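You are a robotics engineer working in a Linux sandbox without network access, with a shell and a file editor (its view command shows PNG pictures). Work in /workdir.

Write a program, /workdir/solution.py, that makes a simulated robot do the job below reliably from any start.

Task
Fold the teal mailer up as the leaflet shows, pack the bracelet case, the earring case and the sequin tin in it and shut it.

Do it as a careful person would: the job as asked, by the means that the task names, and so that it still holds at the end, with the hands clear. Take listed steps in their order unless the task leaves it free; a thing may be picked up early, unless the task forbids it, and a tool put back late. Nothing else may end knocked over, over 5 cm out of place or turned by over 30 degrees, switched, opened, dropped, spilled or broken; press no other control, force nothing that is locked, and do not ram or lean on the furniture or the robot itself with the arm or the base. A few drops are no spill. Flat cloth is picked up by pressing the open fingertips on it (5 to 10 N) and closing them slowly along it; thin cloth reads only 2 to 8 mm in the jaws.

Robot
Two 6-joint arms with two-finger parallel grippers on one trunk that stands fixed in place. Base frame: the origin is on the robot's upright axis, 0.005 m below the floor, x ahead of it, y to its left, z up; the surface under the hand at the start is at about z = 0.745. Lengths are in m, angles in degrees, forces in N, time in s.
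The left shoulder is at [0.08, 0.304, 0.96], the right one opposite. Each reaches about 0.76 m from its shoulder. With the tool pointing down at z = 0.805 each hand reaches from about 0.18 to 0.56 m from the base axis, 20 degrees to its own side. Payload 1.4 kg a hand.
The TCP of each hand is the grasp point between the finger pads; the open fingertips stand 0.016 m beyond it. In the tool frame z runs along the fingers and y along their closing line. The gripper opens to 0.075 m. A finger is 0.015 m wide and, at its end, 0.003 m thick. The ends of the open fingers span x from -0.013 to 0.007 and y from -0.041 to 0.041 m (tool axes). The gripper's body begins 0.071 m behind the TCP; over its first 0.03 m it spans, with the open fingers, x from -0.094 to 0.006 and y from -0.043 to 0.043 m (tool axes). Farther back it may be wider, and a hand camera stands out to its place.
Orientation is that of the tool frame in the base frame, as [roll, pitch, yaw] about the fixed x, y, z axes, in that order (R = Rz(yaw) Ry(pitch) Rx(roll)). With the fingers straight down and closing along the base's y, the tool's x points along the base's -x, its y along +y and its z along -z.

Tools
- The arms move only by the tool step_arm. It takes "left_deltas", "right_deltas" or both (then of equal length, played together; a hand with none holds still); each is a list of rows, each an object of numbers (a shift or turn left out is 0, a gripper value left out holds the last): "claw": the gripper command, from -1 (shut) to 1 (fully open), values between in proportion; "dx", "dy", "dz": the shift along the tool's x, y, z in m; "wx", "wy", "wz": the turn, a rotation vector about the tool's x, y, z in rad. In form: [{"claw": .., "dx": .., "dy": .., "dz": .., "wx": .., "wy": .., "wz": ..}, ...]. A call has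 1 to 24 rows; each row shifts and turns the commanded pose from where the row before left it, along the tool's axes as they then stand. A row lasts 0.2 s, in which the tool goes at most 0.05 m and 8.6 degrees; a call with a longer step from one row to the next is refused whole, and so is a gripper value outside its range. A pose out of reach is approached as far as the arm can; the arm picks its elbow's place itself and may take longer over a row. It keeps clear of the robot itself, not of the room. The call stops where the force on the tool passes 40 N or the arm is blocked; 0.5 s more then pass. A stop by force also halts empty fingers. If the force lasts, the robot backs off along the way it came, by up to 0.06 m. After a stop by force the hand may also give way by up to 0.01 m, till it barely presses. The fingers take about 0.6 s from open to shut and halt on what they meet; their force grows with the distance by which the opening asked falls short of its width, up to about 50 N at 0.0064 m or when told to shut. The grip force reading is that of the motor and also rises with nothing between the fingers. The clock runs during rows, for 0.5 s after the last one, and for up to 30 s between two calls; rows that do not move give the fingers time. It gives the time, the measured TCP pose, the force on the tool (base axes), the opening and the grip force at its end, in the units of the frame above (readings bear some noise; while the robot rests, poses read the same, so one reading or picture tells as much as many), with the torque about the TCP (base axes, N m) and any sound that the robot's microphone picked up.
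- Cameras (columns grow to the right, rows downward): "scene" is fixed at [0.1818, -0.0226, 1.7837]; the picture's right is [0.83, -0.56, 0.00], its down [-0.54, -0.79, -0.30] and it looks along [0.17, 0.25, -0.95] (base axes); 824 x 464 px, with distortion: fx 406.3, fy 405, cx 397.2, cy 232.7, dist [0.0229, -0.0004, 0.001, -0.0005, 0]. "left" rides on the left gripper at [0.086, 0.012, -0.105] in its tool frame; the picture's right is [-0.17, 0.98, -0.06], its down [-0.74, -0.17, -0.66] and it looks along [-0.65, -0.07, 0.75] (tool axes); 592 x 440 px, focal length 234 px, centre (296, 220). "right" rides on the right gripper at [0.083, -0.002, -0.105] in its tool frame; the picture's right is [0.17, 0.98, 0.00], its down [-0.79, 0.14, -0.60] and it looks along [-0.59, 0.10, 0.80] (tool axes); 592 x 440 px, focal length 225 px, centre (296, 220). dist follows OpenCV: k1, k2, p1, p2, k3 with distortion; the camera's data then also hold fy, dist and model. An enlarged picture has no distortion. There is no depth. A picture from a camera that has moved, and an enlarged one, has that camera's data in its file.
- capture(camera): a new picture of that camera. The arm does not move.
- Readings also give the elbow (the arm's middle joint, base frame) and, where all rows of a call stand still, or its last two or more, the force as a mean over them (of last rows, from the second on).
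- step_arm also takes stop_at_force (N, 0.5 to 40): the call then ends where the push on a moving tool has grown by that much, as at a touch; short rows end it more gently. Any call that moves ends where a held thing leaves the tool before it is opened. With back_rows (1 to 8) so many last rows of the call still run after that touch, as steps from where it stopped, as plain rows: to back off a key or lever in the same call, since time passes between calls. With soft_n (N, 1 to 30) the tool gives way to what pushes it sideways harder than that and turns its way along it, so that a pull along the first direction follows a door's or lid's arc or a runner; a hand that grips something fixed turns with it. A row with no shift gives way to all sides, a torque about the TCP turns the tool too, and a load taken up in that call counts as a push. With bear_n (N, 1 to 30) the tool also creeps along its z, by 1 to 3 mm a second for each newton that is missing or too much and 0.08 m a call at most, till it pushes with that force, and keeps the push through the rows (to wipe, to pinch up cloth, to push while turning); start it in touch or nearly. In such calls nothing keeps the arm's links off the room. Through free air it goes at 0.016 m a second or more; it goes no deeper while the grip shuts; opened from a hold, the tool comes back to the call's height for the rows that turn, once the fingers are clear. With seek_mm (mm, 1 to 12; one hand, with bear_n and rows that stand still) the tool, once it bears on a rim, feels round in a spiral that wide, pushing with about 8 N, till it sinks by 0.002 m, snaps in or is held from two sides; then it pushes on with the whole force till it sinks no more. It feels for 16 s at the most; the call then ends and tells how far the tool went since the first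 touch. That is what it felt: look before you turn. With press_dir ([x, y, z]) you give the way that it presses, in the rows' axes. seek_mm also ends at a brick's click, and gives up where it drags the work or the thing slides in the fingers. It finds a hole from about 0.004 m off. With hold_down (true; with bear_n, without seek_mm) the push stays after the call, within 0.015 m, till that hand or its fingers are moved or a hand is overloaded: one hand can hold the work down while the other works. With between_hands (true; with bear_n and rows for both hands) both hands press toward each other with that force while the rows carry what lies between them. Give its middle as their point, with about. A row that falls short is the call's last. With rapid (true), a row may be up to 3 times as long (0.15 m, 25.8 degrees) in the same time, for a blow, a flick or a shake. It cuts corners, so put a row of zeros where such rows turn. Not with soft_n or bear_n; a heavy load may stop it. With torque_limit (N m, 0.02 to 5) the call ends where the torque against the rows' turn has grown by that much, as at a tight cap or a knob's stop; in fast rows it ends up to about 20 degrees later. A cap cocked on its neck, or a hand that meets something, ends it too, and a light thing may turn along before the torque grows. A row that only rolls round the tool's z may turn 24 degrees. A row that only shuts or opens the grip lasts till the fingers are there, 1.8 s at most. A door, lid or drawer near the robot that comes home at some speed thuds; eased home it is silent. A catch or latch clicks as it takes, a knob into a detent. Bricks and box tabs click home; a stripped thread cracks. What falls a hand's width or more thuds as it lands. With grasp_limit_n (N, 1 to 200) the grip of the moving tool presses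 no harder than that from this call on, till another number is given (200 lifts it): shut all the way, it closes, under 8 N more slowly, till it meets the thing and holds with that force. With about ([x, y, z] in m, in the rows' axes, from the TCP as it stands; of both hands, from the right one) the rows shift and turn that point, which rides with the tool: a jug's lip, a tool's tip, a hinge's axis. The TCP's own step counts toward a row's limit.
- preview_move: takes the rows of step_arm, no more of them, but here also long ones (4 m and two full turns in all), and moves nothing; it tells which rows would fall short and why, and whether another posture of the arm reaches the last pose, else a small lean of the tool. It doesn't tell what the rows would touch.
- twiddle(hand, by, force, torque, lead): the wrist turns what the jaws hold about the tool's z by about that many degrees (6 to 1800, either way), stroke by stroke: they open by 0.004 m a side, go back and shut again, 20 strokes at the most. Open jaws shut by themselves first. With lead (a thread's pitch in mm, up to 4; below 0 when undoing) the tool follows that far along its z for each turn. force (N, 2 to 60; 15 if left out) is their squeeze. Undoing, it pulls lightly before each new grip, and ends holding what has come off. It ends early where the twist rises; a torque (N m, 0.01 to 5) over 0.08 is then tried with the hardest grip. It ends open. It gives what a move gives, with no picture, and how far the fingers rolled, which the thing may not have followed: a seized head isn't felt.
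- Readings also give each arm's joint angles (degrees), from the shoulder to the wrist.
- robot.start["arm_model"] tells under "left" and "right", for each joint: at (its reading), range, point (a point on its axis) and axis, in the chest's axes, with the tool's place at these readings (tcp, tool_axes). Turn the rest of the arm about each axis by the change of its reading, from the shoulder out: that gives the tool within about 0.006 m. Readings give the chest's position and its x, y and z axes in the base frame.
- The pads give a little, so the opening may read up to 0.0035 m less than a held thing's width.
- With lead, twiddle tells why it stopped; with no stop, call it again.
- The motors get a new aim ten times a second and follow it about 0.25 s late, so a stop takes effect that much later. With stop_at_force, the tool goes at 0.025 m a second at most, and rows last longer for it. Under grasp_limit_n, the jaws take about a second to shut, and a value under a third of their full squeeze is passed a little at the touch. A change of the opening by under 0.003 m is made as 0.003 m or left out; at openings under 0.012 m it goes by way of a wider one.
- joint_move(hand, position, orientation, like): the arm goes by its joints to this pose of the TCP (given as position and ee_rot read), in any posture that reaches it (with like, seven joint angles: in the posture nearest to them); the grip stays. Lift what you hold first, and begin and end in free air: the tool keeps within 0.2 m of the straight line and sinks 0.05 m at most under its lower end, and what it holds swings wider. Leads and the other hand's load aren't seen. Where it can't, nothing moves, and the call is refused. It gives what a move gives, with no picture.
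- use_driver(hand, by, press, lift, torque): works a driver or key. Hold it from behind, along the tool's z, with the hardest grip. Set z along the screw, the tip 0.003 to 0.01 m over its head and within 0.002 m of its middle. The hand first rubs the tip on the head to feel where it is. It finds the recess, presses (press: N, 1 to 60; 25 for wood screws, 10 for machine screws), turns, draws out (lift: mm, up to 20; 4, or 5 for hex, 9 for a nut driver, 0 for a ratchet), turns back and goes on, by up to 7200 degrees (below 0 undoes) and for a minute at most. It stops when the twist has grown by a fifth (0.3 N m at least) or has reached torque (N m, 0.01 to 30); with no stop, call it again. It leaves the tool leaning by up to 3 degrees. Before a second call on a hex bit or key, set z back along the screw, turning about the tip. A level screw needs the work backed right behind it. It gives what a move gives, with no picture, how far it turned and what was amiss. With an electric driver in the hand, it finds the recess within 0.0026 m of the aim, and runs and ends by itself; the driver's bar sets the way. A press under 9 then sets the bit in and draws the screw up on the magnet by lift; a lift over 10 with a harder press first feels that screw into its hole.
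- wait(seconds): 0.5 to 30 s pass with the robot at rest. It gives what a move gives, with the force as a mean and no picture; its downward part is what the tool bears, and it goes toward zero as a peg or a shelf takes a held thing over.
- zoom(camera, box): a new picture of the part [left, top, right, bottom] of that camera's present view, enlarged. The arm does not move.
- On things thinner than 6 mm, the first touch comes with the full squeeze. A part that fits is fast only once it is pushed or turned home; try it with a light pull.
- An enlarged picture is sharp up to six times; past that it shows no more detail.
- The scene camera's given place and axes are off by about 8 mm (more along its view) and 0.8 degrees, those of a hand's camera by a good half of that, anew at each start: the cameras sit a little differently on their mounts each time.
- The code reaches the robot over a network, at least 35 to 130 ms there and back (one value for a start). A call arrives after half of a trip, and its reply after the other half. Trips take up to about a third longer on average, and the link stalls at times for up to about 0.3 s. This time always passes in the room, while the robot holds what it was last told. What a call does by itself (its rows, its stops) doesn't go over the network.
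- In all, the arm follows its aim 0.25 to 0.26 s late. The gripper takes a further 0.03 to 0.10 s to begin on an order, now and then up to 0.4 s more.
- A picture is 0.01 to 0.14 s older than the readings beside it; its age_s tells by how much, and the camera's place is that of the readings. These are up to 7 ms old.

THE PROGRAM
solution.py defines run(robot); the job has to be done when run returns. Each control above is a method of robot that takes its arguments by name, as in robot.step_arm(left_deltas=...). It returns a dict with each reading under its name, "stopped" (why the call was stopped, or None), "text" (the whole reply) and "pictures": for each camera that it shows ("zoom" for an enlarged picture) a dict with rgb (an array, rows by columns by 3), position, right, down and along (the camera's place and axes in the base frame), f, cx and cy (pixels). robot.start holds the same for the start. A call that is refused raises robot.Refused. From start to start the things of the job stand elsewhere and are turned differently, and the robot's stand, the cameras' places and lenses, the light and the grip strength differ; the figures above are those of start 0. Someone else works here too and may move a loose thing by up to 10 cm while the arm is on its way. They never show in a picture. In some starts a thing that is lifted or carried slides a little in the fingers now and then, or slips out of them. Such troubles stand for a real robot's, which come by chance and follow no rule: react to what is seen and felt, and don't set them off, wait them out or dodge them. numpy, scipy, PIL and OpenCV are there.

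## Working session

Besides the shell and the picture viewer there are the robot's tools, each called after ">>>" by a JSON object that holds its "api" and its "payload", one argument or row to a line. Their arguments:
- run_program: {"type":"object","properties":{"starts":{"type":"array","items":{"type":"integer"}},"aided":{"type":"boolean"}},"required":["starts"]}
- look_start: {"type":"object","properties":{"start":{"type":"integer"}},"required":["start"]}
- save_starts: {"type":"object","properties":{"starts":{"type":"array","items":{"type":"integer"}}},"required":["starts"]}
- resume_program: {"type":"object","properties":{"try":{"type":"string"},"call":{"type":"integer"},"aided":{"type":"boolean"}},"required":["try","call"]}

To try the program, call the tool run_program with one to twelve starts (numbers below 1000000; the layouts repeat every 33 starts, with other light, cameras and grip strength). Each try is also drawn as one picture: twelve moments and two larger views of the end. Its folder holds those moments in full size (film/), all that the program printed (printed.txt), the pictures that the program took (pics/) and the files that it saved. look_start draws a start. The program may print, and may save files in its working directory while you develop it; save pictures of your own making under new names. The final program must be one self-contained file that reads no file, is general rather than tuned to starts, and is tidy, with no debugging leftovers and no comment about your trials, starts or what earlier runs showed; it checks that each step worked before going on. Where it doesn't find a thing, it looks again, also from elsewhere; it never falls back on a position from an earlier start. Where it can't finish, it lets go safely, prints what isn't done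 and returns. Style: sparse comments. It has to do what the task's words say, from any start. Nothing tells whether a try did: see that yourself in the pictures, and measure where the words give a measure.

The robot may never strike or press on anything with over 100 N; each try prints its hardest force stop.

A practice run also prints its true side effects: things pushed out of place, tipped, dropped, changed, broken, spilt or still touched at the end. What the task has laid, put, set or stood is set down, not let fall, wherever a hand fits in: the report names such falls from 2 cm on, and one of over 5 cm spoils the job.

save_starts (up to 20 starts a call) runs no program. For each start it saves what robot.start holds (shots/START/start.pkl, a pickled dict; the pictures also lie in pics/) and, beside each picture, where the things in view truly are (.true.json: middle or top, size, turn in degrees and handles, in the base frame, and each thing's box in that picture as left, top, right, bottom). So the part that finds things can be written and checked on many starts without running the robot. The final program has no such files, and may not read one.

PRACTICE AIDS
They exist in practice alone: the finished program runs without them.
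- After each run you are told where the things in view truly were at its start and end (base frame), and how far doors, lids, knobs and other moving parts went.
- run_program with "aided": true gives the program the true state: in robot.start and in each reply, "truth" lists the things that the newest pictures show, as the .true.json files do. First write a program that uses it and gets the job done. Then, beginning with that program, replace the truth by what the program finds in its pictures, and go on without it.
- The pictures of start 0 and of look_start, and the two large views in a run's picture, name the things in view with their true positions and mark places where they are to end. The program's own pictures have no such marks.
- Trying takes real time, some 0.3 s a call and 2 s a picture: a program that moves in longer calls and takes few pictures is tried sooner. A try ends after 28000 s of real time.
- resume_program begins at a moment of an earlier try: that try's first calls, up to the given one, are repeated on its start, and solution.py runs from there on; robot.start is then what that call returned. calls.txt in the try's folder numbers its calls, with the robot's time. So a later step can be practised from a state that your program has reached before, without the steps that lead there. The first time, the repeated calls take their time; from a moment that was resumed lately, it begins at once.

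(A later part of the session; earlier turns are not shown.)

```bash
cd /workdir && cat src/b_model.py && cat dev/x0.py
```

```text
# ------------------------------------------------------------------ mailer
# Its axes: u to its right, v toward the lid, z up; the origin lies in the middle of the floor's card.

HALF_CARD = 1.3


def mirrored(half):
    return half + [(-u, v) for u, v in reversed(half)]


def cut_panels():
    """Each panel of the blank: its parent, its hinge's place and outward way, and its outline in mm."""
    panels = {
        "floor": (None, 0, X, mirrored([(98.2, -61.5), (98.2, 61.5)])),
        "front": ("floor", 61.5, -Y, mirrored([(4, -114.8), (9, -119.5), (10.3, -124.5), (95.3, -124.5),
                                               (95.3, -61.5)])),
        "back": ("floor", 61.5, Y, mirrored([(95.3, 61.5), (95.3, 124.5)])),
        "lid": ("back", 124.5, Y, mirrored([(87.3, 124.5), (87.3, 243.9)])),
        "tuck": ("lid", 243.9, Y, mirrored([(82.5, 243.9), (82.5, 276), (81.3, 284), (77, 291.5),
                                            (69, 297.7), (59, 300)])),
    }
    ear = [(95.3, 65), (149, 65), (153, 69), (153, 107), (128.5, 120.5), (95.3, 122.5)]
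    wing = [(87.3, 127), (96, 128.5), (105, 133), (113, 139), (123, 149.5), (141, 177.5), (141, 218),
            (87.3, 236.5)]
    for side, sign in (("left", -1), ("right", 1)):
        for name, parent, place, outline in (
                ("front ear", "front", 95.3, [(u, -v) for u, v in reversed(ear)]),
                ("back ear", "back", 95.3, ear),
                ("wing", "lid", 87.3, wing),
                ("outer", "floor", 98.2, [(98.2, -62.8), (161.2, -62.8), (161.2, 62.8), (98.2, 62.8)]),
                ("top", side + " outer", 161.2, [(161.2, -59), (168, -59), (168, 59), (161.2, 59)]),
                ("inner", side + " top", 168, [(168, -58.7), (230, -56), (230, 56), (168, 58.7)])):
            panels[f"{side} {name}"] = (parent, place, sign * X, [(sign * u, v) for u, v in outline][::sign])
    return panels


PANELS = cut_panels()


def fold(angles):
    """The pose of each panel in the mailer's axes, in mm, for these hinge angles."""
    poses = {}
    for name, (parent, place, outward, _) in PANELS.items():
        hinge = about(place * outward, turn(np.cross(outward, Z), angles.get(name, 0.0)))
        poses[name] = poses[parent] @ hinge if parent else np.eye(4)
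    return poses
import sys;sys.path.insert(0,'/workdir/dev')
for _f in('a_arm','b_model'):exec(compile(open(f'/workdir/old/src/{_f}.py').read(),_f,'exec'))
from devkit import *
import vis
def balls(a,q):
    tool,p,_=a.chain(q)
    return np.vstack([np.linspace(p[1],p[2],6),np.linspace(p[2],p[3],7),carry(tool@frame(origin=TIP),HAND_BALLS[:,:3])])
BR=np.array([50]*6+[22]*6+[68,12,12,8,8,12,12,32,58,16])
def between(b):return (np.linalg.norm(balls(b.left,b.left.goal)[:,None]-balls(b.right,b.right.goal),axis=-1)*1e3-BR[:,None]-BR).min()
def calibrate(b,M):
    obs=[]
    for a in b.arms.values(): b.settle(a)
    park={h:frame(attitude(180),[.3,s*.3,.97]) for h,s in(('left',1),('right',-1))}
    park['right'][1,3]=-.22;park['left'][1,3]=.42
    b.play(Path(b.right).swing(park['right']))
    for h in HANDS:
        a=b.arms[h];c=carry(M,[0.08 if h=='right' else 0,0,0]);az=a.bearing(c)
        for roll,lx,ly,dr,dz in((-80,-10,0,0,.1),(-30,-30,20,.04,.13),(0,0,0,-.02,.08),(30,-25,-20,.08,.12),(80,-15,0,0,.1)):
            for back in np.arange(0,.3,.02):
                try:p=Path(a).swing(frame(turn(Z,az)@attitude(180+roll,lx,ly),c+turn(Z,az)@[dr-back,0,dz]));break
                except OutOfReach:pass
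            b.play(p);pic=b.robot.capture(camera=h)['pictures'][h]
            R,t,n,e,sd,_=vis.fitcam(pic,carry(M,vis.P3+[0,0,.0016]),vis.N3@M[:3,:3].T);obs.append((a,a.q.copy(),frame(R,t),sd,pic))
        b.play(Path(a).swing(park[h]))
    def res(x):
        G=M@frame(turn(Z,np.degrees(x[3])),x[:3])@invert(M);o=[]
        for i,h in enumerate(HANDS):
            y=x[4+i*12:16+i*12];a=b.arms[h];a.offset=y[:6].copy();a.eye_fix=frame(spin(y[9:]),y[6:9])
        for a,q,T,sd,_ in obs:
            T=G@T@invert(a.eye);C=a.camera(q)@invert(a.eye)
            o.append(np.r_[(C[:3,3]-T[:3,3])*1e3,np.degrees(rotvec(C[:3,:3]@T[:3,:3].T))]/np.r_[np.hypot(sd[:3]*300,.6),np.hypot(sd[3:]*20,.18)])
        return np.r_[np.ravel(o),x/np.r_[[.0005]*3,.003,([.015]*4+[.04]*2+[.003]*3+[.005]*3)*2]]
    r=least_squares(res,np.zeros(28),x_scale=.01,loss='soft_l1');log('cal rms',res(r.x)[:60].reshape(-1,6).std(0),r.x[:4]*1e3)
    for a in b.arms.values():log(a.name,np.degrees(a.offset),a.eye[:3,:3]@a.eye_fix[:3,3]*1e3)
    pickle.dump([(a.name,q,T,sd,pic) for a,q,T,sd,pic in obs],open('calobs.pkl','wb'))
def truepose(rb):
    T=rb.truth;c=np.array(T['teal mailer']['centre'])-[0,0,.001]
    return frame(turn(Z,T['teal mailer']['yaw']),c)
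class Dev:
    def __init__(s,robot,ck=None,at=None):
        if ck:
            n,s.b,s.M,s.cam=pickle.load(open('/workdir/runs/'+ck,'rb'));s.b.robot=s.rb=Spy(robot,at or n)
            for a in s.b.arms.values():a.load=getattr(a,'load',np.zeros(9));a.limits[2,0]=np.radians(22);a.home_shape=a.shape(a.tool@frame(origin=TIP));a.sense=np.sign(a.shape(a.chain(a.home+.01)[0]@frame(origin=TIP))-a.home_shape)
            if at and robot.start:
                s.b.note(robot.start)
                for a in s.b.arms.values():s.b.settle(a);a.gap=robot.start[a.name+'_finger_gap']
        else:
            s.rb=Spy(robot);s.b=Body(s.rb);s.M=truepose(s.rb);s.cam=robot.start['pictures']['scene'];T=s.rb.truth
            s.M[:3,:3]=turn(Z,heading(np.array(T['teal mailer right wall top']['centre'])-T['teal mailer left outer wall']['centre']))
            calibrate(s.b,s.M);s.save('cal')
        s.L,s.R=s.b.left,s.b.right;s.rec=[]
    def save(s,tag):
        s.b.robot=None;s.b.heard='';pickle.dump((s.rb.n,s.b,s.M,s.cam),open(tag+'.pkl','wb'));s.b.robot=s.rb;log('SAVED',tag,s.rb.n)
    def P(s,u,v,z,*att): return s.M@frame(attitude(*att) if np.ndim(att[0])==0 else att[0],np.array([u,v,z])*MM)
    def steer(s,*paths,**k):s.go(*paths,how='steer',**k)
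    def go(s,*paths,tag='',how='play',**k):
        try:getattr(s.b,how)(*paths,**k)
        except Trouble as e:
            log('TROUBLE',e)
            if 'fell short' in str(e):raise
            for a in s.b.arms.values():s.b.settle(a)
        for p in paths:
            a=p.arm;r=s.b.reply;I=invert(s.M)
            s.rec.append((tag,a.name,a.q,a.goal,a.command,a.load,r[a.name+'_force'],r[a.name+'_wrist_torque']))
            if tag:log(f'#{s.rb.n}',tag,a.name[0],'at%.0f,%.0f,%.0f'%tuple((I@a.tip(a.goal))[:3,3]*1e3),'err%.0f,%.0f,%.0f'%tuple((I@a.tip()-I@a.tip(a.goal))[:3,3]*1e3),'F%.0f,%.0f,%.0f'%tuple(I[:3,:3]@r[a.name+'_force']),"g",round(r[a.name+"_finger_gap"]*1e3,1),r.get(a.name+"_finger_force"))
    def pic(s,h): return s.rb.capture(camera=h)
    def scene(s,p=(0,30,40),h=.2):
        cam=s.cam;d=carry(s.M,np.array(p)*MM)-cam['position'];z=d@cam['along'];x=d@cam['right']/z*cam['f']+cam['cx'];y=d@cam['down']/z*cam['f']+cam['cy'];h=h/z*cam['f']
        return s.rb.zoom(camera='scene',box=[max(0,int(x-h)),max(0,int(y-h)),min(824,int(x+h)),min(464,int(y+h))])
    def tipzoom(s,a,y=0,h=30):
        pic=s.b.arms[a.name];C=a.eye;d=carry(invert(C),TIP+[0,y,0]);x,y=d[:2]/d[2]*238+[296,220]
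        return s.rb.zoom(camera=a.name,box=[int(x-h*1.33),int(y-h),int(x+h*1.33),int(y+h)])
    def track(s):
        t=s.rb.truth.get('teal mailer')
        if t:s.M[:2,3]=t['centre'][:2];s.M[:3,:3]=turn(Z,t['yaw'])
    def nudge(s,a,vec,rows=2,tag='',gap=None,**k):
        v=s.M[:3,:3]@vec*MM/rows
        s.b.note(s.rb.step_arm(**{a.name+'_deltas':[a.row(frame(origin=v)@a.command,a.gap if gap is None else gap) for _ in range(rows)]},**k))
        I=invert(s.M);p=(I@a.tip())[:3,3]*1e3
        if tag:log(f'#{s.rb.n}',tag,a.name[0],'is',p,'F',I[:3,:3]@s.b.reply[a.name+'_force'])
        return p
    def angle(s,n): return s.rb.truth.get('teal mailer '+n,{'now':0})['now']
    def F(s,*f): return s.M[:3,:3]@f
    def hold(s,a,u,v,att,gap=.06,f=16,tag='hold',z=40):
        s.go(Path(a).swing(s.P(u,v,z,*att),gap=gap).line(s.P(u,v,10,*att),.01).line(s.P(u,v,2,*att),.003).stay(1).stay(4,force=(0,0,-f)),tag=tag)
    def finger(s,u,v,z,att,gap,toward):
        T=s.P(u,v,z,*att);y=T[:3,1]*np.sign(T[:3,1]@s.F(*toward));T[:3,3]+=y*gap/2;return T
```

```bash
cd /workdir && cat dev/x1.py
```

```text
from x0 import *
LONG={'front':'front wall','back':'back wall','lid':'lid','tuck':'tuck flap'}
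for _s in HANDS:
    for k,v in {'front ear':'front ear','back ear':'back ear','outer':'outer wall','top':'wall top','inner':'inner wall','wing':'lid wing'}.items():LONG[f'{_s} {k}']=f'{_s} {v}'
PARK={'left':frame(attitude(180),[.3,.42,.99]),'right':frame(attitude(180),[.3,-.36,.99])}
sin=lambda a:np.sin(np.radians(a));cos=lambda a:np.cos(np.radians(a))
class Ops(Dev):
    def ang(s,n):return s.angle(LONG[n])
    def see(s,*cams):
        for c in cams or('left',):
            s.scene() if c=='scene' else s.pic(c)
        s.track()
    def drag(s,x,y,yaw,f=11,z=55):
        G=frame(turn(Z,yaw),[x,y,s.M[2,3]]);opts=[]
        for a in(s.L,s.R):
          for u in(-130,130):
            for side in(0,180,-25,25,155,205):
                P=frame(attitude(side),np.r_[u,0,2]*MM)
                try:m=min(np.min(np.r_[q-a.limits[:,0],a.limits[:,1]-q]) for q in(a.solve(blend(s.M,G,k)@P) for k in(0,.5,1)))
                except OutOfReach:continue
                opts.append((m-.1*(side%180>0),a,u,side,P))
        m,a,u,side,P=max(opts,key=lambda o:o[0]);log('drag',a.name,u,side,round(m,2))
        s.hold(a,u,0,(side,),.074,f,z=z,tag='')
        n=int(max(np.array(apart(s.M@P,G@P))/[.012,5]))+1;W=[blend(s.M,G,i/n)@P for i in range(n+1)];p=Path(a)
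        for A,B in zip(W,W[1:]):p.line(B,rows=3 if A is W[0] else 1,force=unit(B[:3,3]-A[:3,3])*f*.6-f*Z)
        s.go(p,tag='drag')
        s.go(Path(a).line(a.tip(),rows=3,force=-f*Z).shift([0,0,.003],rows=3,relax=True).shift([0,0,.08]))
        if not s.rb.start:s.M=G
    def pinch(s,name,along,roll=45,sq=13,f=26,slow=8,inset=None,a=None):
        a=a or s.L;_,place,out,poly=PANELS[name];w=max(np.array(poly)@out[:2])-place;n=-out
        h=place*out+along*np.abs(np.cross(out,Z));th=s.ang(name);w*=cos(th)
        b=inset or min(10,72.5-w)
        def PB(d,z,lean,gap):
            T=s.P(*(h+d*n+z*Z),side,*(lean*n[:2]));y=T[:3,1]*np.sign(T[:3,1]@s.F(*n));T[:3,3]-=y*gap/2;return T
        l0=-2.5;g=(w+b)*MM;opts=[]
        for a in(s.L,s.R):
            for side in heading(out)+np.array([90,-90]):
                r=-1
                try:
                    m=np.degrees(a.solve(PB(b,50,l0,.075))[2])
                    for r in np.arange(0,roll+5,5):a.solve(PB(b,2,r,g))
                except OutOfReach:pass
                if r>0:opts.append((r+min(m,50),a,side))
        _,a,side=max(opts,key=lambda o:o[0]);log(name,a.name,side)
        s.go(Path(a).swing(PB(b,50,l0,.075),gap=.075).line(PB(b,9,l0,.075),.01))
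        s.steer(Path(a).stay(),within=.001,tries=3)
        s.go(Path(a).line(PB(b,2,l0,.075),.003).stay(1).stay(4,force=(0,0,-f)))
        p=Path(a).line(PB(b,2,l0+4,g),rows=slow,gap=w*MM)
        for r in np.arange(l0+10,roll,7):
            try:p.line(PB(b,2,r,g),.03)
            except OutOfReach:r-=7;break
        s.go(p,tag='roll %d'%r,grasp_limit_n=sq);s.pic(a.name)
        s.go(Path(a).line(PB(b,2,r-18,g),rows=3).line(PB(b,2,r-18,.075),rows=2,gap=.075,force=(0,0,-8)))
        s.go(Path(a).line(PB(b,10,0,.075),rows=5,relax=True).shift([0,0,.07]),grasp_limit_n=200);s.see(a.name)
    def margin(s,a,P):return float(a.ease(P))
    def move(s,x,y,yaw,a=None):
        a=a or s.L;G=frame(turn(Z,yaw),[x,y,s.M[2,3]]);th=s.ang('front');opts=[];r=41 if th<50 else 36
        def A(u,t,slope,side,lx,dz=0):return frame(turn(X,90-slope)@attitude(side,lx,0),np.array([u,-61.5-r*cos(t),r*sin(t)+dz])*MM)
        for u in(-40,-25,25,40):
          for side in(0,180):
            for lx in(0,-12,12,-24,24):
              for s1 in((62,75) if th<50 else(th,th+10)):
                s0=max(62,th);m=min(s.margin(a,blend(s.M,G,k)@A(u,t,t,side,lx,dz)) for k,t,dz in((0,s0,0),(0,s0,45),(.5,s1,0),(1,s1,0),(1,s1,45)))
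                opts.append((min(m,15)-abs(lx)*.2-(s1-s0)*.2,u,side,lx,s0,s1))
        m,u,side,lx,s0,s1=max(opts);log('move',max(opts))
        P=s.M@A(u,th,s0,side,lx,1.5);c=s.F(0,sin(s0),cos(s0));g0=(63-r)*sin(s0-th)*MM;P[:3,3]-=c*g0/2
        s.go(Path(a).swing(P@frame(origin=(0,0,-.06)),gap=.032).line(P@frame(origin=(0,0,-.025)),.012));s.steer(Path(a).stay(),within=.0015)
        s.go(Path(a).line(P,.007),tag='around');s.pic(a.name)
        s.go(Path(a).stay(1,gap=g0+.002).line(s.M@A(u,s0,s0,side,lx),rows=5,gap=0).stay(3),tag='grip',grasp_limit_n=30);s.see(a.name)
        K=invert(s.M)@a.tip();K=frame(turn(X,s0-s1),(0,0,.002))@K if s0==s1 else frame(origin=(0,0,.002))@about(-.0615*Y,turn(X,s0-s1))@K
        n=int(max(np.array(apart(s.M@K,G@K))/[.012,4]))+1;p=Path(a)
        for i in range(1,n+1):p.line(blend(s.M,G,i/n)@K)
        s.steer(p,tag='carried');s.pic(a.name)
        if not s.rb.start:s.M=G
        s.track()
        p=Path(a).stay(2,relax=True).stay(2,gap=.06)
        s.go(p.line(p.pose@frame(origin=(0,0,-.05))),grasp_limit_n=200);s.see(a.name)
    def back(s,top=142,U=-30):
        L,R=s.L,s.R;t0=s.ang('tuck');lx=-15
        def chain(b,D,lean=40):
            e=min(b,11+.43*(b-11));q=lambda e:max(e,11+(e-11)/.43)
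            Q=fold({'back':b,'lid':q(.8*e),'tuck':t0+.27*e})['tuck'];slope=heading(Q[1:3,1])
            return carry(Q,[U,61.5+D,-4-max(0,15*sin(60-slope))]),slope
        P=lambda p,lean:s.P(*p,turn(X,-lean)@attitude(180,lx,0))
        p0,_=chain(0,223);p0[2]=max(p0[2],3.5)
        s.go(Path(L).swing(P(p0+[0,36,40],40),gap=.003))
        s.hold(R,U,-40,(turn(X,48)@attitude(180,0,0),),.008,14,z=70)
        s.go(Path(L).line(P(p0+[0,32,1],40),.01));s.steer(Path(L).stay(),within=.001)
        s.steer(Path(L).line(P(p0,40),.005),tag='hook');s.pic('left')
        for b in(2,4,7,10,14,19,25,32,39,46):
            p,slope=chain(b,221);s.steer(Path(L).line(P(p,40),.012),tries=1,tag='lift %d %d'%(b,slope) if b in(7,19,46) else '')
            if b in(7,19,46):s.scene((0,100,60),.25)
        s.save('lifted')
        for D,bb,l in((190,52,28),(160,58,24),(130,64,20),(100,70,16),(80,76,14)):
            p=carry(fold({'back':bb,'lid':l})['lid'],[U,61.5+D,-4]);s.steer(Path(L).line(P(p,40),.01),tries=1)
        s.steer(Path(L).stay(),tag='low');s.scene((0,60,60),.25)
        s.back2(U)
    def wallP(s,end,U,t,lean,side,lx,r=50,off=0):
        ev=1 if end=='back' else -1
        return s.P(*s.spot(end,U,ev*(61.5+r),off+np.interp(t,[100,150],[4,1.5])+max(0,10*sin(67-t)),**{end:t}),turn(X,-ev*lean)@attitude(side,lx,0))
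    def crease(s,a,end,P,goal=156,f=14):
        ev=1 if end=='back' else -1
        for i in range(14):
            p=carry(invert(s.M),a.tip()[:3,3])*1e3;t=heading([ev*p[1]-61.5,p[2]])
            if i:log('   tip angle %.0f true %.0f'%(t,s.ang(end)))
            if i and t>goal-2 or i>1 and not s.rb.start:break
            t=np.clip(t+3,143,goal);g=f+min(i*.6,4)
            s.go(Path(a).line(P(t),rows=5,force=s.F(0,-ev*g*.15,-g)),tag='press')
        s.pic(a.name)
        s.go(Path(a).line(P(148),rows=5,force=s.F(0,-ev,-3)))
        p=Path(a)
        for t in(135,120,108,98,90,83,76,68):p.line(P(t),rows=3,relax=True)
        s.go(p);s.go(Path(a).shift(s.F(0,ev*.04,.06)));s.fake(**{end:90,'left %s ear'%end:-28,'right %s ear'%end:-28})
    def back2(s,U=-30):
        L,R=s.L,s.R
        P=lambda b:s.wallP('back',U,b,np.interp(b,[88,140],[40,28]),180,-12,np.interp(b,[84,110],[62,50]))
        for b in np.linspace(84,137,7):s.steer(Path(L).line(P(b),rows=2),tries=1,tag='push %d'%b if b>125 else '')
        s.crease(L,'back',P);s.unhold(R);s.see('scene')
    def angles(s):return {n:s.ang(n) for n in LONG}
    def spot(s,name,u,v,off,**ang):
        A=s.angles();A.update({k.replace('_',' '):x for k,x in ang.items()});s.A=A
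        return carry(fold(A)[name],[u,v,-off])
    def check(s,tag=''):
        if s.rb.start:return
        import clear
        H=[(a.name[0],invert(s.M)@a.tip(a.goal),a.gap) for a in(s.L,s.R)]
        for h in H:h[1][:3,3]*=1e3
        log('   chk',tag,'ease %.0f %.0f'%tuple(a.ease(a.tip(a.goal)) for a in(s.L,s.R)),clear.report(H,fold(getattr(s,'A',None) or s.angles()),PANELS))
    def fake(s,**ang):
        seen=[t['name'] for t in (s.rb.__dict__.get('last') or s.rb.start).get('truth') or []]
        for k,x in ang.items():
            n='teal mailer '+LONG[k.replace('_',' ')]
            if n not in seen:s.rb.truth[n]={'now':x}
    def unhold(s,a,up=.09):
        p=Path(a).line(a.tip(),rows=3,relax=True);s.go(p.line(p.pose@frame(origin=(0,0,-.012)),rows=2).shift([0,0,up]))
    def front(s,U=-22):
        L,R=s.L,s.R;t0=s.ang('front')
        P=lambda t:s.wallP('front',U,t,np.interp(t,[80,140],[38,30]),0,5,np.interp(t,[84,110],[53,50]))
        s.go(Path(L).swing(s.P(-160,0,110,0,-5,-5),gap=.05));s.go(Path(R).swing(frame(origin=s.F(0,-.025,.04))@P(t0),gap=.003))
        s.hold(L,-148,26,(0,-5,-3),.05,22,z=60)
        s.steer(Path(R).line(frame(origin=s.F(0,-.015,0))@P(t0),.01),within=.001,tries=3);s.check()
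        for t in np.linspace(t0+3,137,int((137-t0)/9)):
            s.steer(Path(R).line(P(t),rows=2),tag='front %d'%t if t>120 else '',tries=1);s.check(round(t))
        s.crease(R,'front',P);s.see('right')
    def ear(s,side,end,top=158):
        sg=-1 if side=='left' else 1;a=s.b.arms[side];ev=1 if end=='back' else -1;name=f'{side} {end} ear';w=s.ang(end)
        keys=[(0,270,-40,-8),(30,272,-40,-16),(55,275,-36,-28),(78,255,-27,-36),(95,220,-25,-32),(115,198,-25,-25),(160,185,-25,-24)] if ev>0 else [(0,180,-28,-22),(90,180,-32,0),(170,180,-26,14)]
        def P(t,off=0):
            cam,lx,ly=[np.interp(t,*np.array(keys).T[[0,i]]) for i in(1,2,3)]
            return s.P(*s.spot(name,sg*(95.3+45),ev*(61.5+14),6+off,**{name:t,end:np.interp(t,[0,40],[w,83])}),90-sg*(cam-90),-sg*lx,ly)
        t0=s.ang(name)
        s.go(Path(a).swing(frame(origin=s.F(sg*.05,0,.08))@P(t0,18-2*ev),gap=.003));s.check('above')
        s.steer(Path(a).line(P(t0,18-2*ev),.012));s.check()
        for t in np.linspace(t0+5,top,int((top-t0)/15)):
            s.steer(Path(a).line(P(t),rows=2),tries=1+(t>top-1),tag='ear %d'%t if t>top-1 else '');s.check(round(t))
        s.pic(side)
        p=Path(a)
        for t in(140,125,110,98,88,78,65):p.line(P(t),rows=2,relax=True)
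        s.go(p.shift(s.F(sg*.04,-.03*(ev>0),.08)));s.fake(**{name:82});s.check('off');s.see(side)
    def fear(s,side,top=160):
        sg=-1 if side=='left' else 1;a=s.b.arms[side];name=f'{side} front ear';w=s.ang('front');t0=s.ang(name)
        def P(t,wall,off=0,up=0,roll=None):
            p=s.spot(name,sg*(95.3+38),-61.5-35-up,off,**{name:t,'front':wall});h=90-sg*(90-(t if roll is None else roll))
            return s.P(*p,turn(X,90-wall)@turn(Z,h)@attitude(180,-15,0))
        ts=next(t for t in np.arange(t0,60,2) if min(a.ease(P(t0,w,0,z,t)) for z in(0,45))>3);log('front ear from',t0,ts)
        s.go(Path(a).swing(P(t0,w,0,60,ts),gap=.045));s.steer(Path(a).line(P(t0,w,0,35,ts)));s.check()
        s.steer(Path(a).line(P(t0,w,0,0,ts),.01),tag='around');s.check()
        s.go(Path(a).stay(1,gap=.016).line(P(ts,w),rows=4,gap=0).stay(2),tag='grip',grasp_limit_n=15);s.pic(side)
        for W in np.split(np.linspace(ts,top,19)[1:],3):
            p=Path(a)
            for t in W:p.line(P(t,84))
            s.steer(p,tries=1,tag='ear %d'%t);s.check(t)
        s.pic(side);p=Path(a)
        for t in np.linspace(top,90,14):p.line(P(t,85),relax=True)
        s.go(p.stay(3,gap=.03));s.pic(side);s.go(Path(a).line(P(90,85,0,50)),grasp_limit_n=200);s.fake(**{name:90});s.see(side)
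    def square(s,side,f=7):
        sg=-1 if side=='left' else 1;a=s.b.arms[side];f0,b0=s.ang('front'),s.ang('back')
        def P(wf,wb,dz=0):
            A,B=[s.spot(f'{side} {e} ear',sg*(95.3+45),ev*(61.5+52.5),0,front=wf,back=wb) for e,ev in(('front',-1),('back',1))]
            y=unit((B-A)*[.5,1,.5]);R=spin(np.cross(Y,y))@attitude(90-90*sg,sg*3,0)
            return s.P(*((A+B)/2+dz*Z-R@[-2,0,0]),R),(np.linalg.norm(B-A)-5)*MM
        T,g=P(f0,b0,40);s.go(Path(a).swing(T,gap=g));s.steer(Path(a).line(P(f0,b0,8)[0],.008),within=.001,tries=3,tag='over ears');s.pic(side);s.check()
        p=Path(a).line(P(f0,b0,0)[0],rows=3,force=(0,0,-2))
        for k in np.linspace(0,1,6)[1:]:
            T,g=P(f0+(93-f0)*k,b0+(93-b0)*k);p.line(T,gap=g,force=(0,0,-f*k-2*(1-k)))
        s.go(p.stay(2),tag='down');s.pic(side);s.check()
        p=Path(a).stay(3,force=(0,0,0))
        for w in(91,89,87,85):
            T,g=P(w,w);p.line(T,rows=2,gap=g)
        s.go(p.shift([0,0,.008],rows=3).shift([0,0,.04]));s.fake(front=88,back=88);s.see(side)
    def sideP(s,side,t1,phi,lean,gap,r=46,V=-22,off=0):
        sg=-1 if side=='left' else 1;h2=np.interp(phi,[30,80,140,180],[0,11,66,90])
        p=s.spot(side+' inner',sg*(168+r),V,off+np.interp(t1+phi,[90,180],[4.5,1.5]),**{side+' outer':t1,side+' top':h2,side+' inner':phi-h2})
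        if gap is None:gap=(sg*(sg*100.5-p[0]))/cos(lean)*MM
        return s.finger(*p,(turn(Y,sg*lean)@attitude(270,0,-20),),gap,(sg,0,0)),gap
    def holdat(s,side,u,gap=.07,f=22,v=-14):
        a=s.b.arms[side];sg=-1 if side=='left' else 1;att=(90-90*sg,sg*28,0)
        s.go(Path(a).swing(s.P(sg*u,v,115,*att),gap=gap));s.hold(a,sg*u,v,att,gap,f,z=60)
    def side0(s,side,top=97,V=-14,r=42):
        a=s.b.arms[side];sg=-1 if side=='left' else 1;f0=s.ang(side+' inner')
        def P(t1,phi,slope,off=0):return s.P(*s.spot(side+' inner',sg*(168+r),V,off,**{side+' outer':t1,side+' top':0,side+' inner':phi}),turn(Y,sg*(90-slope))@attitude(270,0,-20))
        s0=50;g0=(62-r)*sin(s0-f0);P0=P(0,f0,s0,g0/2-2)
        s.go(Path(a).swing(P0@frame(origin=(0,0,-.08)),gap=.024).line(P0@frame(origin=(0,0,-.028)),.012));s.steer(Path(a).stay(),within=.0015)
        s.steer(Path(a).line(P0,.007),tag='around');s.check()
        s.go(Path(a).stay(1,gap=g0*MM+.002).line(P(8,s0-8,s0),rows=5,gap=0).stay(2),tag='grip',grasp_limit_n=20)
        W=[(t,np.interp(t,[8,40,top],[s0,75,104])) for t in np.linspace(18,top,8)]
        for t,sl in W:s.steer(Path(a).line(P(t,sl-t,sl),rows=2),tries=1,tag='up'*int(t>90));s.check(round(t))
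        s.pic(side);p=Path(a)
        for t in(85,70,55,45):p.line(P(t,15,t+15),relax=True)
        s.go(p.stay(2,gap=.024).line(p.pose@frame(origin=(0,0,-.035))),grasp_limit_n=200)
        s.go(Path(a).shift(s.F(sg*.035,0,-.02),gap=.003));s.fake(**{side+' outer':45,side+' inner':10});s.see(side)
    def roof(s,side,lean=46,r=13,f=27):
        a=s.b.arms[side];sg=-1 if side=='left' else 1;f0=s.ang(side+' inner')+s.ang(side+' top');t0=s.ang(side+' outer')
        def P(t1,phi,h2,off=0):return s.P(*s.spot(side+' inner',sg*(168+r),-5,off+5,**{side+' outer':t1,side+' top':h2,side+' inner':phi-h2}),turn(Z,yaw)@attitude(90+90*sg,sg*lean,0))
        for yaw in(0,8,-8,16,-16,24,-24):
            if min(a.ease(P(t0,f0,0,12)),a.ease(P(90,90,90)))>5:break
        log('roof yaw',yaw)
        s.go(Path(a).shift([0,0,.04]).swing(frame(origin=s.F(sg*.03,0,.03))@P(t0,f0,0,12),gap=.025))
        s.steer(Path(a).line(P(t0,f0,0,12)));s.check()
        for t1,phi in[(t0+(90-t0)*k,f0+20*k) for k in np.linspace(.25,1,4)]+[(90,65),(90,85)]:
            s.steer(Path(a).line(P(t1,phi,(phi-f0)/5),rows=2),tries=1);s.check(phi);s.hs(side)
        for k in(.3,.6,1):
            s.go(Path(a).line(P(90,90,13+77*k),rows=4,force=s.F(-sg*4,0,-f*k)),tag='roof');s.hs(side);s.check()
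        for i in range(3):s.go(Path(a).stay(10).stay(10,force=s.F(-sg*2,0,-f)));s.hs(side)
        s.pic(side)
        s.go(Path(a).line(a.tip(),rows=4,relax=True).shift(s.F(sg*.01,0,.02),rows=3).shift(s.F(sg*.07,0,0),rows=5).shift(s.F(sg*.01,0,.03)));s.see(side)
        s.fake(**{side+' inner':40,side+' top':48,side+' outer':50})
    def hs(s,side):log('      h',s.ang(side+' outer'),s.ang(side+' top'),s.ang(side+' inner'),'FB',s.ang('front'),s.ang('back'))
    def rollP(s,side,t1,phi,lean,r=44,V=-18,off=0):
        sg=-1 if side=='left' else 1;h2=np.interp(phi,[80,150,165,180],[45,85,85,62])
        p=s.spot(side+' inner',sg*(168+r),V,off+1.5,**{side+' outer':90,side+' top':h2,side+' inner':phi-h2});s.A[side+' outer']=t1
        gap=(100.5-sg*p[0])/cos(lean)*MM
        return s.M@about(sg*.0982*X,turn(Y,sg*(90-t1)))@invert(s.M)@s.finger(*p,(turn(Y,sg*lean)@attitude(270,0,-20),),gap,(sg,0,0)),gap
    def side1(s,side):
        a=s.b.arms[side];sg=-1 if side=='left' else 1;f0=s.ang(side+' inner')+s.ang(side+' top');t0=s.ang(side+' outer')
        P,g=s.rollP(side,t0-6,95,7)
        s.go(Path(a).swing(P@frame(origin=(0,0,-.05)),gap=g+.006));s.steer(Path(a).line(P@frame(origin=(0,0,-.02))));s.check();s.pic(side)
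        s.go(Path(a).line(P,.007));s.check()
        for t in np.linspace(t0+8,90,4):
            P,g=s.rollP(side,t,90,np.interp(t,[t0,90],[9,18]));s.steer(Path(a).line(P,rows=2,gap=g),tries=1,tag='up');s.hs(side);s.check(t)
        s.pic(side)
    def side2(s,side):
        a=s.b.arms[side];sg=-1 if side=='left' else 1;p=Path(a);s.b.heard=''
        Q=lambda l,z:s.P(sg*95.5,-18,z,turn(Y,-sg*l)@attitude(270,0,-20))
        for phi in(105,120,135,150,160,170,180):
            P,g=s.rollP(side,90,phi,np.interp(phi,[90,150,180],[18,-6,0]));p.line(P,rows=2,gap=g-.002,force=(0,0,-3*sin(phi)))
        s.go(p.stay(3,gap=0),tag='shut',grasp_limit_n=35);s.hs(side);s.pic(side);s.save('shut');s.letgo(s.R if a is s.L else s.L)
        if 'click' not in s.b.heard:
            s.go(Path(a).stay(2,gap=.015,relax=True).line(Q(0,48),rows=4).stay(2),tag='up');s.hs(side);s.go(Path(a).stay(3,gap=0),tag='regrip');s.hs(side)
        for l in(6,12,18,24):
            if 'click' in s.b.heard:break
            s.go(Path(a).line(Q(l,47),rows=4,force=(0,0,-12)).stay(2),tag='roll');s.hs(side);s.check(l)
        s.go(Path(a).line(a.tip(),rows=3,relax=True).stay(4,gap=.04),grasp_limit_n=200)
        s.go(Path(a).line(s.P(sg*92,-18,95,270,0,-20)));s.see(side)
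    def wallhold(s,side,f=16):
        a=s.b.arms[side];sg=-1 if side=='left' else 1;P=lambda z:s.P(sg*95,-12,z,270,0,-20)
        s.steer(Path(a).swing(P(90),gap=.03));s.steer(Path(a).line(P(42),.008))
        s.go(Path(a).stay(4,gap=.005).stay(3,force=(0,0,-f)),tag='hold')
    def top(s,side,fs=(6,12,20,28),lean=46):
        a=s.b.arms[side];sg=-1 if side=='left' else 1
        P=lambda z:s.P(sg*80,-5,z,90+90*sg,sg*lean,0)
        s.go(Path(a).shift([0,0,.07]).swing(P(100),gap=.04));s.steer(Path(a).line(P(80),.007));s.check()
        s.go(Path(a).line(P(70),.003))
        for f in fs:s.go(Path(a).stay(3,force=(0,0,-f)).stay(2),tag='top');s.hs(side)
        s.unhold(a,.04);s.pic(side)
    def letgo(s,a):
        s.go(Path(a).line(a.tip(),rows=3,relax=True).stay(3,gap=max(a.gap,.035)).shift([0,0,.105+s.M[2,3]-a.tip()[2,3]]).swing(PARK[a.name]))
    def wing(s,side,top=178,along=55):
        a=s.b.arms[side];sg=-1 if side=='left' else 1;name=side+' wing';t0=s.ang(name);l0=s.ang('lid')
        def P(t,off=0):
            o=np.interp(t,[0,90,160],[9,5.5,2.7])+off;d=np.interp(t,[50,80,110,150],[48,40,38,42]);tilt=np.interp(t,[20,70],[22,5]);lean=np.interp(t,[20,70],[35,42])
            p=s.spot(name,sg*(87.3+d),124.5+along,o,**{name:t,'lid':np.interp(t,[t0,t0+20,max(50,t0+21),max(80,t0+22),110,130],[l0,6,6,0,0,5])})
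            gap=max(3,d*sin(t)-o*cos(t)+1.3+np.interp(t,[30,80,105,135],[0,12,12,0]))*MM
            return s.finger(*p,(turn(X,tilt)@attitude(90+90*sg,sg*lean,0),),gap,(0,1,0)),gap
        T,g=P(t0,14)
        s.go(Path(a).swing(frame(origin=s.F(sg*.03,-.05,0))@T,gap=g).line(frame(origin=s.F(sg*.025,0,0))@T));s.check('out')
        s.steer(Path(a).line(T,.012));s.check('behind')
        for W in np.split(np.linspace(t0,top,17)[1:],8):
            p=Path(a)
            for t in W:T,g=P(t);p.line(T,gap=g,force=s.F(-sg*sin(t),-max(0,cos(t)),0)*1.5)
            s.steer(p,tries=1,tag='wing %d'%t);s.check(round(t));log('      w',s.ang(name),'lid',s.ang('lid'))
        s.pic(side);p=Path(a)
        for t in np.linspace(top,70,12)[1:]:T,g=P(t);p.line(T,rows=2,gap=g,relax=True)
        s.go(p.shift(s.F(sg*.05,0,0)).shift(s.F(0,-.06,.02)));s.fake(**{name:88});s.see(side)
    def wallhold2(s,side,f=16,v=-32,lean=30):
        a=s.b.arms[side];sg=-1 if side=='left' else 1;P=lambda z:s.P(sg*52,-62,38,90-90*sg,sg*18,0)@frame(origin=(0,0,-z*MM))
        s.steer(Path(a).swing(P(50),gap=.03));s.check('over wall');s.steer(Path(a).line(P(0),.008));s.check('on wall')
        s.go(Path(a).stay(4,gap=0).stay(3,force=(0,0,-f)),tag='hold')
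    def shove(s,side,x,y,yaw):
        a=s.b.arms[side];G=frame(turn(Z,yaw),[x,y,s.M[2,3]]);s.wallhold2(side,f=0);K=invert(s.M)@a.tip()
        n=int(max(np.array(apart(s.M@K,G@K))/[.01,3]))+1;p=Path(a)
        for i in range(1,n+1):p.line(blend(s.M,G,i/n)@K)
        s.steer(p,tag='carried');s.go(Path(a).stay(3,force=(0,0,-16)));s.M=G;s.pic(side)
        if s.rb.start:s.track()
    def tuck1(s,side,top=115,lu=0):
        a=s.b.arms[side];sg=-1 if side=='left' else 1;t0,l0=s.ang('tuck'),s.ang('lid');g=.075
        def P(t,up=0,fw=0):
            lid=np.interp(t,[t0,70],[l0,-10]);lean=np.interp(t,[t0,60,top],[6,20,22])
            p=s.spot('tuck',sg*45,300,0,tuck=t,lid=lid)-(2+fw)*Y
            return s.finger(*p,(turn(X,lean)@attitude(90-90*sg,sg*lu,0),),g,(0,1,0))@frame(origin=(0,0,(87-up)*MM))
        s.go(Path(a).swing(frame(origin=s.F(sg*.15,0,0))@P(t0,38,25),gap=g));s.check('above');s.steer(Path(a).line(P(t0,38,25)).line(P(t0,10,3),.01));s.check('on');s.pic(side)
        for t in np.linspace(t0+20,top,7):
            s.go(Path(a).line(P(t),rows=3,force=s.F(0,.5,-4)),tag='tuck %d'%t);s.check(round(t));log('      t',s.ang('tuck'),'lid',s.ang('lid'))
        s.pic(side);p=Path(a)
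        for t in np.linspace(top,50,8)[1:]:p.line(P(t),rows=2,relax=True)
        s.go(p.line(P(50,70)));s.fake(tuck=65,lid=-3);s.see(side)
    def pinchP(s,side,t,lid,lean,r=44,off=0,slack=0,lu=0,U=45):
        sg=-1 if side=='left' else 1;R=turn(X,lean)@attitude(90-90*sg,sg*lu,0)
        p=s.spot('tuck',sg*U,243.9+r,1.5+off,tuck=t,lid=lid);Q=fold(s.A)['lid'];y=turn(X,lean)@Y;h=carry(Q,[sg*U,243.9,-1.3])
        gap=(h-p)@y
        if (h-p)@(turn(X,lean)@Z)>0:gap=max(gap,(h-p)@Q[:3,2]/(y@Q[:3,2]))
        gap=np.clip(gap+slack,0,75)*MM
        return s.finger(*p,(R,),gap,(0,1,0)),gap
    def tuck2(s,side,top=178,lean=8):
        a=s.b.arms[side];t0,l0=s.ang('tuck'),s.ang('lid')
        P=lambda t,off=0:s.pinchP(side,t,np.interp(t,[t0,120],[l0,lean]),lean,off=off,slack=np.interp(t,[105,130],[14,0]))
        T,g=P(t0,18);s.steer(Path(a).line(T,gap=g));s.check('over')
        for W in np.split(np.linspace(t0,top,13)[1:],6):
            p=Path(a)
            for t in W:T,g=P(t);p.line(T,rows=2,gap=g,force=(0,0,-3*sin(t)))
            s.go(p,tag='pinch %d'%t,grasp_limit_n=30);s.check(round(t));log('      t',s.ang('tuck'),'lid',s.ang('lid'))
        s.go(Path(a).stay(10,gap=0));s.pic(side);p=Path(a)
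        for t in np.linspace(top,85,12)[1:]:T,g=P(t);p.line(T,rows=2,gap=g,relax=True)
        s.go(p.shift([0,0,.02]),grasp_limit_n=200);s.fake(tuck=105,lid=5);s.see(side)
    def shut(s,side,t=120,r=30,end=73):
        a=s.b.arms[side];sg=-1 if side=='left' else 1;t0,l0=s.ang('tuck'),s.ang('lid');s.b.heard=''
        show=lambda:log('      t',s.ang('tuck'),'lid',s.ang('lid'),'w',s.ang('left wing'),s.ang('right wing'),'tilt',s.rb.truth.get('teal mailer',{}).get('tilt'))
        P=lambda l,t,off=0,slack=0:s.pinchP(side,t,l,max(8,l+t/2-95),r=r,off=off,slack=slack,U=20)
        T,g=P(l0,t0,15,12);s.steer(Path(a).line(T,gap=g));T,g=P(l0+5,110);s.go(Path(a).line(T,rows=5,gap=g,force=(0,0,-4)));show()
        for W in np.split(np.linspace(l0+5,end,13)[1:],6):
            p=Path(a)
            for l in W:T,g=P(l,t);p.line(T,rows=2,gap=g,force=(0,0,-3))
            s.go(p,tag='lid %d'%l);s.check(round(l));show()
        s.pic(side);s.save('in')
        rear=carry(invert(s.M),T[:3,3])*1e3+turn(X,end+t/2-95)@Y*g*500;along=np.hypot(rear[1]-61.5,rear[2]-63)
        Q=lambda l,lean,gap:s.finger(*s.spot('lid',sg*20,124.5+along,1.3,lid=l,tuck=95),(turn(X,lean)@attitude(90-90*sg),),gap,(0,-1,0))
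        p=Path(a)
        for k in np.linspace(0,1,7)[1:]:gg=g+(.056-g)*k;p.line(Q(end+3*k,(end+t/2-95)*(1-k),gg),rows=2,gap=gg)
        s.go(p,tag='free');s.check();show()
        s.go(Path(a).line(Q(90,0,.056),rows=8),tag='down');s.check();show()
        for f in(8,13,18):s.go(Path(a).stay(4,force=(0,0,-f)),tag='press');show()
        s.pic(side);s.unhold(a);s.see(side)
    def pack(s,name):
        a=s.R;t=s.rb.truth[name];c=np.array(t['centre'])
        width,fold_,cam,u,v,lean={'bracelet case':(40,180,0,-27,4,20),'earring case':(50,90,0,53,0,10),'sequin tin':(44,15,270,-24,-17,18)}[name]
        G=attitude(0,lean,0);opts=[frame(turn(Z,t['yaw']+k)@G,c-.004*Z) for k in range(0,360,fold_)]
        T=max(opts,key=lambda T:min(a.ease(T),a.ease(frame(origin=.1*Z)@T)));up=lambda T,z:frame(origin=z*Z)@T
        s.go(Path(a).swing(up(T,.09),gap=(width+20)*MM));s.pic('right');s.steer(Path(a).line(up(T,.025),.012),within=.0015,tries=3)
        s.go(Path(a).line(T,.005),tag='around');s.go(Path(a).stay(5,gap=0),tag='grip',grasp_limit_n=12)
        D=s.P(u,v,6,turn(Z,cam)@G)
        s.go(Path(a).line(up(T,.085),.012).swing(up(D,.09)),tag='over');s.pic('right');s.steer(Path(a).line(up(D,.022),.01),within=.0015,tries=3);s.check()
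        s.go(Path(a).line(D,.004).stay(2),tag='down');s.check();s.go(Path(a).stay(3,gap=(width+7)*MM),grasp_limit_n=200);s.check()
        if name[0]=='b':
            s.go(Path(a).shift([0,0,.028],.01).line(s.P(u,-29,34,G),rows=4,gap=.003));s.steer(Path(a).line(s.P(u,-29,11,G),.006),tries=1);s.check()
            s.steer(Path(a).line(s.P(u,9,11,G),.006),tag='pushed');s.check();s.go(Path(a).line(s.P(u,0,11,G)))
        s.go(Path(a).shift([0,0,.09],.012));s.pic('right');log(name,carry(invert(s.M),s.rb.truth[name]['centre'])*1e3)
```

```bash
cd /workdir && cat dev/vis.py dev/devkit.py dev/last.sh dev/mont.py dev/dry.py; ls shots | head -50; ls shots/12 shots/12/pics; ls runs | tail -20
```

```text
import numpy as np,cv2
from scipy.spatial.transform import Rotation as Ro
from scipy.optimize import least_squares
HALF=[(0,-114),(5,-115.3),(9,-119.5),(10.3,-124.5),(95.5,-124.5),(95.5,-122.5),(128.5,-120.5),(153,-107),(153,-69),(149,-65),(96,-65),(96,-62.8),(162.7,-62.8),(162.7,-59),(168,-58.7),(230,-56),
 (230,56),(168,58.7),(162.7,59),(162.7,62.8),(96,62.8),(96,65),(149,65),(153,69),(153,107),(128.5,120.5),(95.5,122.5),(95.5,124.5),(88,125),(88,127),(96,128.5),(105,133),(113,139),(123,149.5),(141,177.5),(141,218),(88,236.5),(88,243.9),(82.5,243.9),(82.5,276),(81.3,284),(77,291.5),(69,297.7),(59,300),(0,300)]
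OUT=np.array(HALF+[(-u,v) for u,v in HALF[-2:0:-1]])/1000
def samples(poly,step=0.005,minlen=0.006):
    P=[];T=[]
    for a,b in zip(poly,np.roll(poly,-1,0)):
        L=np.linalg.norm(b-a)
        if L<minlen:continue
        n=max(1,int(L/step))
        for i in range(n):P.append(a+(b-a)*(i+.5)/n);T.append((b-a)/L)
    return np.array(P),np.array(T)
P2,T2=samples(OUT)
k=~((np.abs(P2[:,0])<0.155)&(np.abs(np.abs(P2[:,1])-0.064)<0.003))&~((np.abs(P2[:,0])>0.229)&(np.abs(np.abs(P2[:,1])-0.0325)<0.014))&~((np.abs(P2[:,0])<0.1)&(np.abs(P2[:,1]-0.125)<0.005))
P3=np.c_[P2[k],np.zeros(k.sum())];N3=np.c_[T2[k,1],-T2[k,0],np.zeros(k.sum())]
def campose(p): return Ro.from_matrix(np.c_[p['right'],p['down'],p['along']]).as_matrix(),np.array(p['position'],float)
def proj(p,R,t,X):
    d=(X-t)@R;z=np.maximum(d[...,2],1e-3);x=d[...,0]/z;y=d[...,1]/z
    if p.get('dist') is not None:
        k1,k2,p1,p2,k3=p['dist'];r2=x*x+y*y;k=1+r2*(k1+r2*(k2+r2*k3));x,y=x*k+2*p1*x*y+p2*(r2+2*x*x),y*k+p1*(r2+2*y*y)+2*p2*x*y
    return np.stack([x*p['f']+p['cx']-.5,y*p.get('fy',p['f'])+p['cy']-.5],-1)
def edges(p,a,n,L):
    im=p['rgb'].astype('f4');s=np.arange(-L-5,L+5.01,0.5)
    xy=(a[:,None]+s[None,:,None]*n[:,None]).astype('f4')
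    c=cv2.remap(im,xy[...,0],xy[...,1],cv2.INTER_LINEAR,borderValue=0)
    te=(c[...,1]-c[...,0]);tn=te/(c[...,1]+c[...,0]+20);br=c.max(-1)
    m=len(s);i=np.arange(10,m-10)
    g=te[:,i-2]+te[:,i-1]-te[:,i+1]-te[:,i+2]
    ok=(tn[:,i-6]>0.12)&(tn[:,i+8]<tn[:,i-6]-0.12)&(br[:,i+9]>0.62*br[:,i-6])
    sc=g*ok*(1-0.4*np.abs(s[i])/L)
    j=sc.argmax(1);r=np.arange(len(a));good=(sc[r,j]>8)&(j>0)&(j<len(i)-1)
    j=np.clip(j,1,len(i)-2);y0,y1,y2=g[r,j-1],g[r,j],g[r,j+1]
    return s[i][j]+0.5*np.clip(0.5*(y0-y2)/np.minimum(y0-2*y1+y2,-1e-3),-1,1),good
def fitcam(p,X,N,Ls=(30,20,10,5,3)):
    R0,t0=campose(p);x=np.zeros(6)
    f=lambda x,X:proj(p,Ro.from_rotvec(x[3:]).as_matrix()@R0,t0+x[:3],X)
    T=np.cross([0,0,1],N)
    for L in Ls:
        a=f(x,X);t=f(x,X+T*1e-3)-a;n=np.c_[t[:,1],-t[:,0]];n/=np.linalg.norm(n,axis=1)[:,None]+1e-9;n*=np.sign(((f(x,X+N*1e-3)-a)*n).sum(1))[:,None]
        d,g=edges(p,a,n,L);b=a+d[:,None]*n
        r=least_squares(lambda x:np.r_[((f(x,X[g])-b[g])*n[g]).sum(1),x[:3]/0.05*L/10,x[3:]/0.3*L/10],x,loss='cauchy',f_scale=L/5,x_scale=0.01);x=r.x
    C=np.linalg.inv(r.jac.T@r.jac)
    return Ro.from_rotvec(x[3:]).as_matrix()@R0,t0+x[:3],g.sum(),np.median(np.abs(r.fun)),np.sqrt(np.diag(C)),(g,r.fun[:-6])
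import pickle,numpy as np,time
np.set_printoptions(suppress=True,precision=1,linewidth=220)
LOG=open('log.txt','w');TRACE=open('trace.txt','w')
def log(*a): print(*a,file=LOG);LOG.flush()
SHORT={'front wall':'F','back wall':'B','lid':'L','tuck flap':'T'}
for s in('left','right'):
    for k,v in {'front ear':'fe','back ear':'be','outer wall':'o','wall top':'t','inner wall':'i','lid wing':'w'}.items():SHORT[s+' '+k]=s[0].upper()+v
def truthline(tr):
    o=[]
    for t in tr:
        n=t['name']
        if n=='teal mailer':o.insert(0,"%.0f,%.0f,%.0f"%tuple(np.array(t['centre'])*1e3)+f" y{t['yaw']:.0f}"+(f" t{t['tilt']}" if t['tilt'] else ''))
        elif n[12:] in SHORT and abs(t.get('now',0))>.5:o.append(f"{SHORT[n[12:]]}={t['now']:.0f}")
    return ' '.join(o[:1]+sorted(o[1:]))
class Spy:
    """Counts calls, keeps replies and logs what is unusual."""
    def __init__(s,robot,n=0):s._r=robot;s.start=robot.start;s.Refused=robot.Refused;s.n=n;s.truth={};s.calls=[];s.t=0;s._tr(robot.start)
    def _tr(s,r):
        for t in r.get('truth') or []:s.truth[t['name']]=t
    def __getattr__(s,k):
        f=getattr(s._r,k)
        def g(**a):
            try:r=f(**a)
            except s.Refused as e:log('   REFUSED',k,str(e)[:200]);raise
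            s.n+=1;s._tr(r);s.t=r.get('time_s',s.t);s.last=r
            if r.get('truth'):print(f'#{s.n}',truthline(r['truth']),file=TRACE,flush=True)
            if k in('capture','zoom'):
                if r.get('truth'):log(f'  #{s.n}',truthline(r['truth']))
            else:
                x=[l for l in r['text'].split('\n') if not l.startswith(('time_s','left_','right_','chest','left joints allow','right joints allow','stops so far'))]
                if x:log(f'  #{s.n} !!',' | '.join(x)[:300])
            return r
        return g
#!/bin/bash
# usage: last.sh [skip pics] [count] [cols] [width]
cd /workdir; D=$(ls -d runs/*/ | tail -1); echo $D; cut -c1-220 ${D}log.txt | sed 's/ gap 0.0$//' | awk -v s="${FROM:-0}" 'NR>s'; tail -5 ${D}printed.txt; tail -1 ${D}calls.txt
if [ -n "$1" ]; then python3 dev/mont.py dev/a.png ${3:-4} ${4:-400} $(ls ${D}pics/*.png | tail -n +$(($1+1)) | head -${2:-12}); fi
import sys
from PIL import Image, ImageDraw
def mont(files,out,cols=3,w=None):
    ims=[Image.open(f).convert('RGB') for f in files]
    if w: ims=[i.resize((w,int(i.size[1]*w/i.size[0]))) for i in ims]
    W=max(i.size[0] for i in ims);H=max(i.size[1] for i in ims)
    M=Image.new('RGB',(W*cols,H*((len(ims)+cols-1)//cols)))
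    for k,i in enumerate(ims):
        ImageDraw.Draw(i).text((3,3),files[k].split('/')[-1],fill='yellow')
        M.paste(i,(W*(k%cols),H*(k//cols)))
    M.save(out);print(M.size)
if __name__=='__main__':
    mont(sys.argv[4:],sys.argv[1],int(sys.argv[2]),int(sys.argv[3]) or None)
import sys,os,runpy,numpy as np
os.makedirs('/tmp/dry',exist_ok=True);os.chdir('/tmp/dry');sys.path.insert(0,'/workdir/dev')
import x0
class Fake:
    class Refused(Exception):pass
    start={}
    def __getattr__(s,k):
        def f(**a):
            r={'text':'time_s','stopped':None,'pictures':{}}
            for h in('left','right'):r.update({h+'_force':np.zeros(3),h+'_wrist_torque':np.zeros(3),h+'_finger_gap':0.002})
            return r
        return f
play=x0.Body.play
def p2(s,*p,**k):
    play(s,*p,**k)
    for a in s.arms.values():a.q=a.goal
    if x0.between(s)<12:x0.log('   ARMS NEAR',round(x0.between(s)))
x0.Body.play=p2
if len(sys.argv)>1:
    def tr(s):s.M[:2,3]=[float(a) for a in sys.argv[1:3]];s.M[:3,:3]=x0.turn(x0.Z,float(sys.argv[3]))
    x0.Dev.track=tr
runpy.run_path('/workdir/solution.py')['run'](Fake());print('dry ok')
0
1
10
11
12
13
14
15
16
17
18
19
2
20
21
22
23
24
25
26
27
28
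29
3
30
31
32
4
5
6
7
8
9
shots/12:
pics
start.pkl

shots/12/pics:
000_left.json
000_left.png
000_left.true.json
000_right.json
000_right.png
000_right.true.json
000_scene.json
000_scene.png
000_scene.true.json
060_start12
061_start12
062_start12
063_start12
064_start12
065_start12
066_start12
067_start12
068_start12
069_start12
070_start12
071_start12
072_start12
073_start12
074_start12
075_start12
076_start12
077_start12
078_start12
079_start12
```

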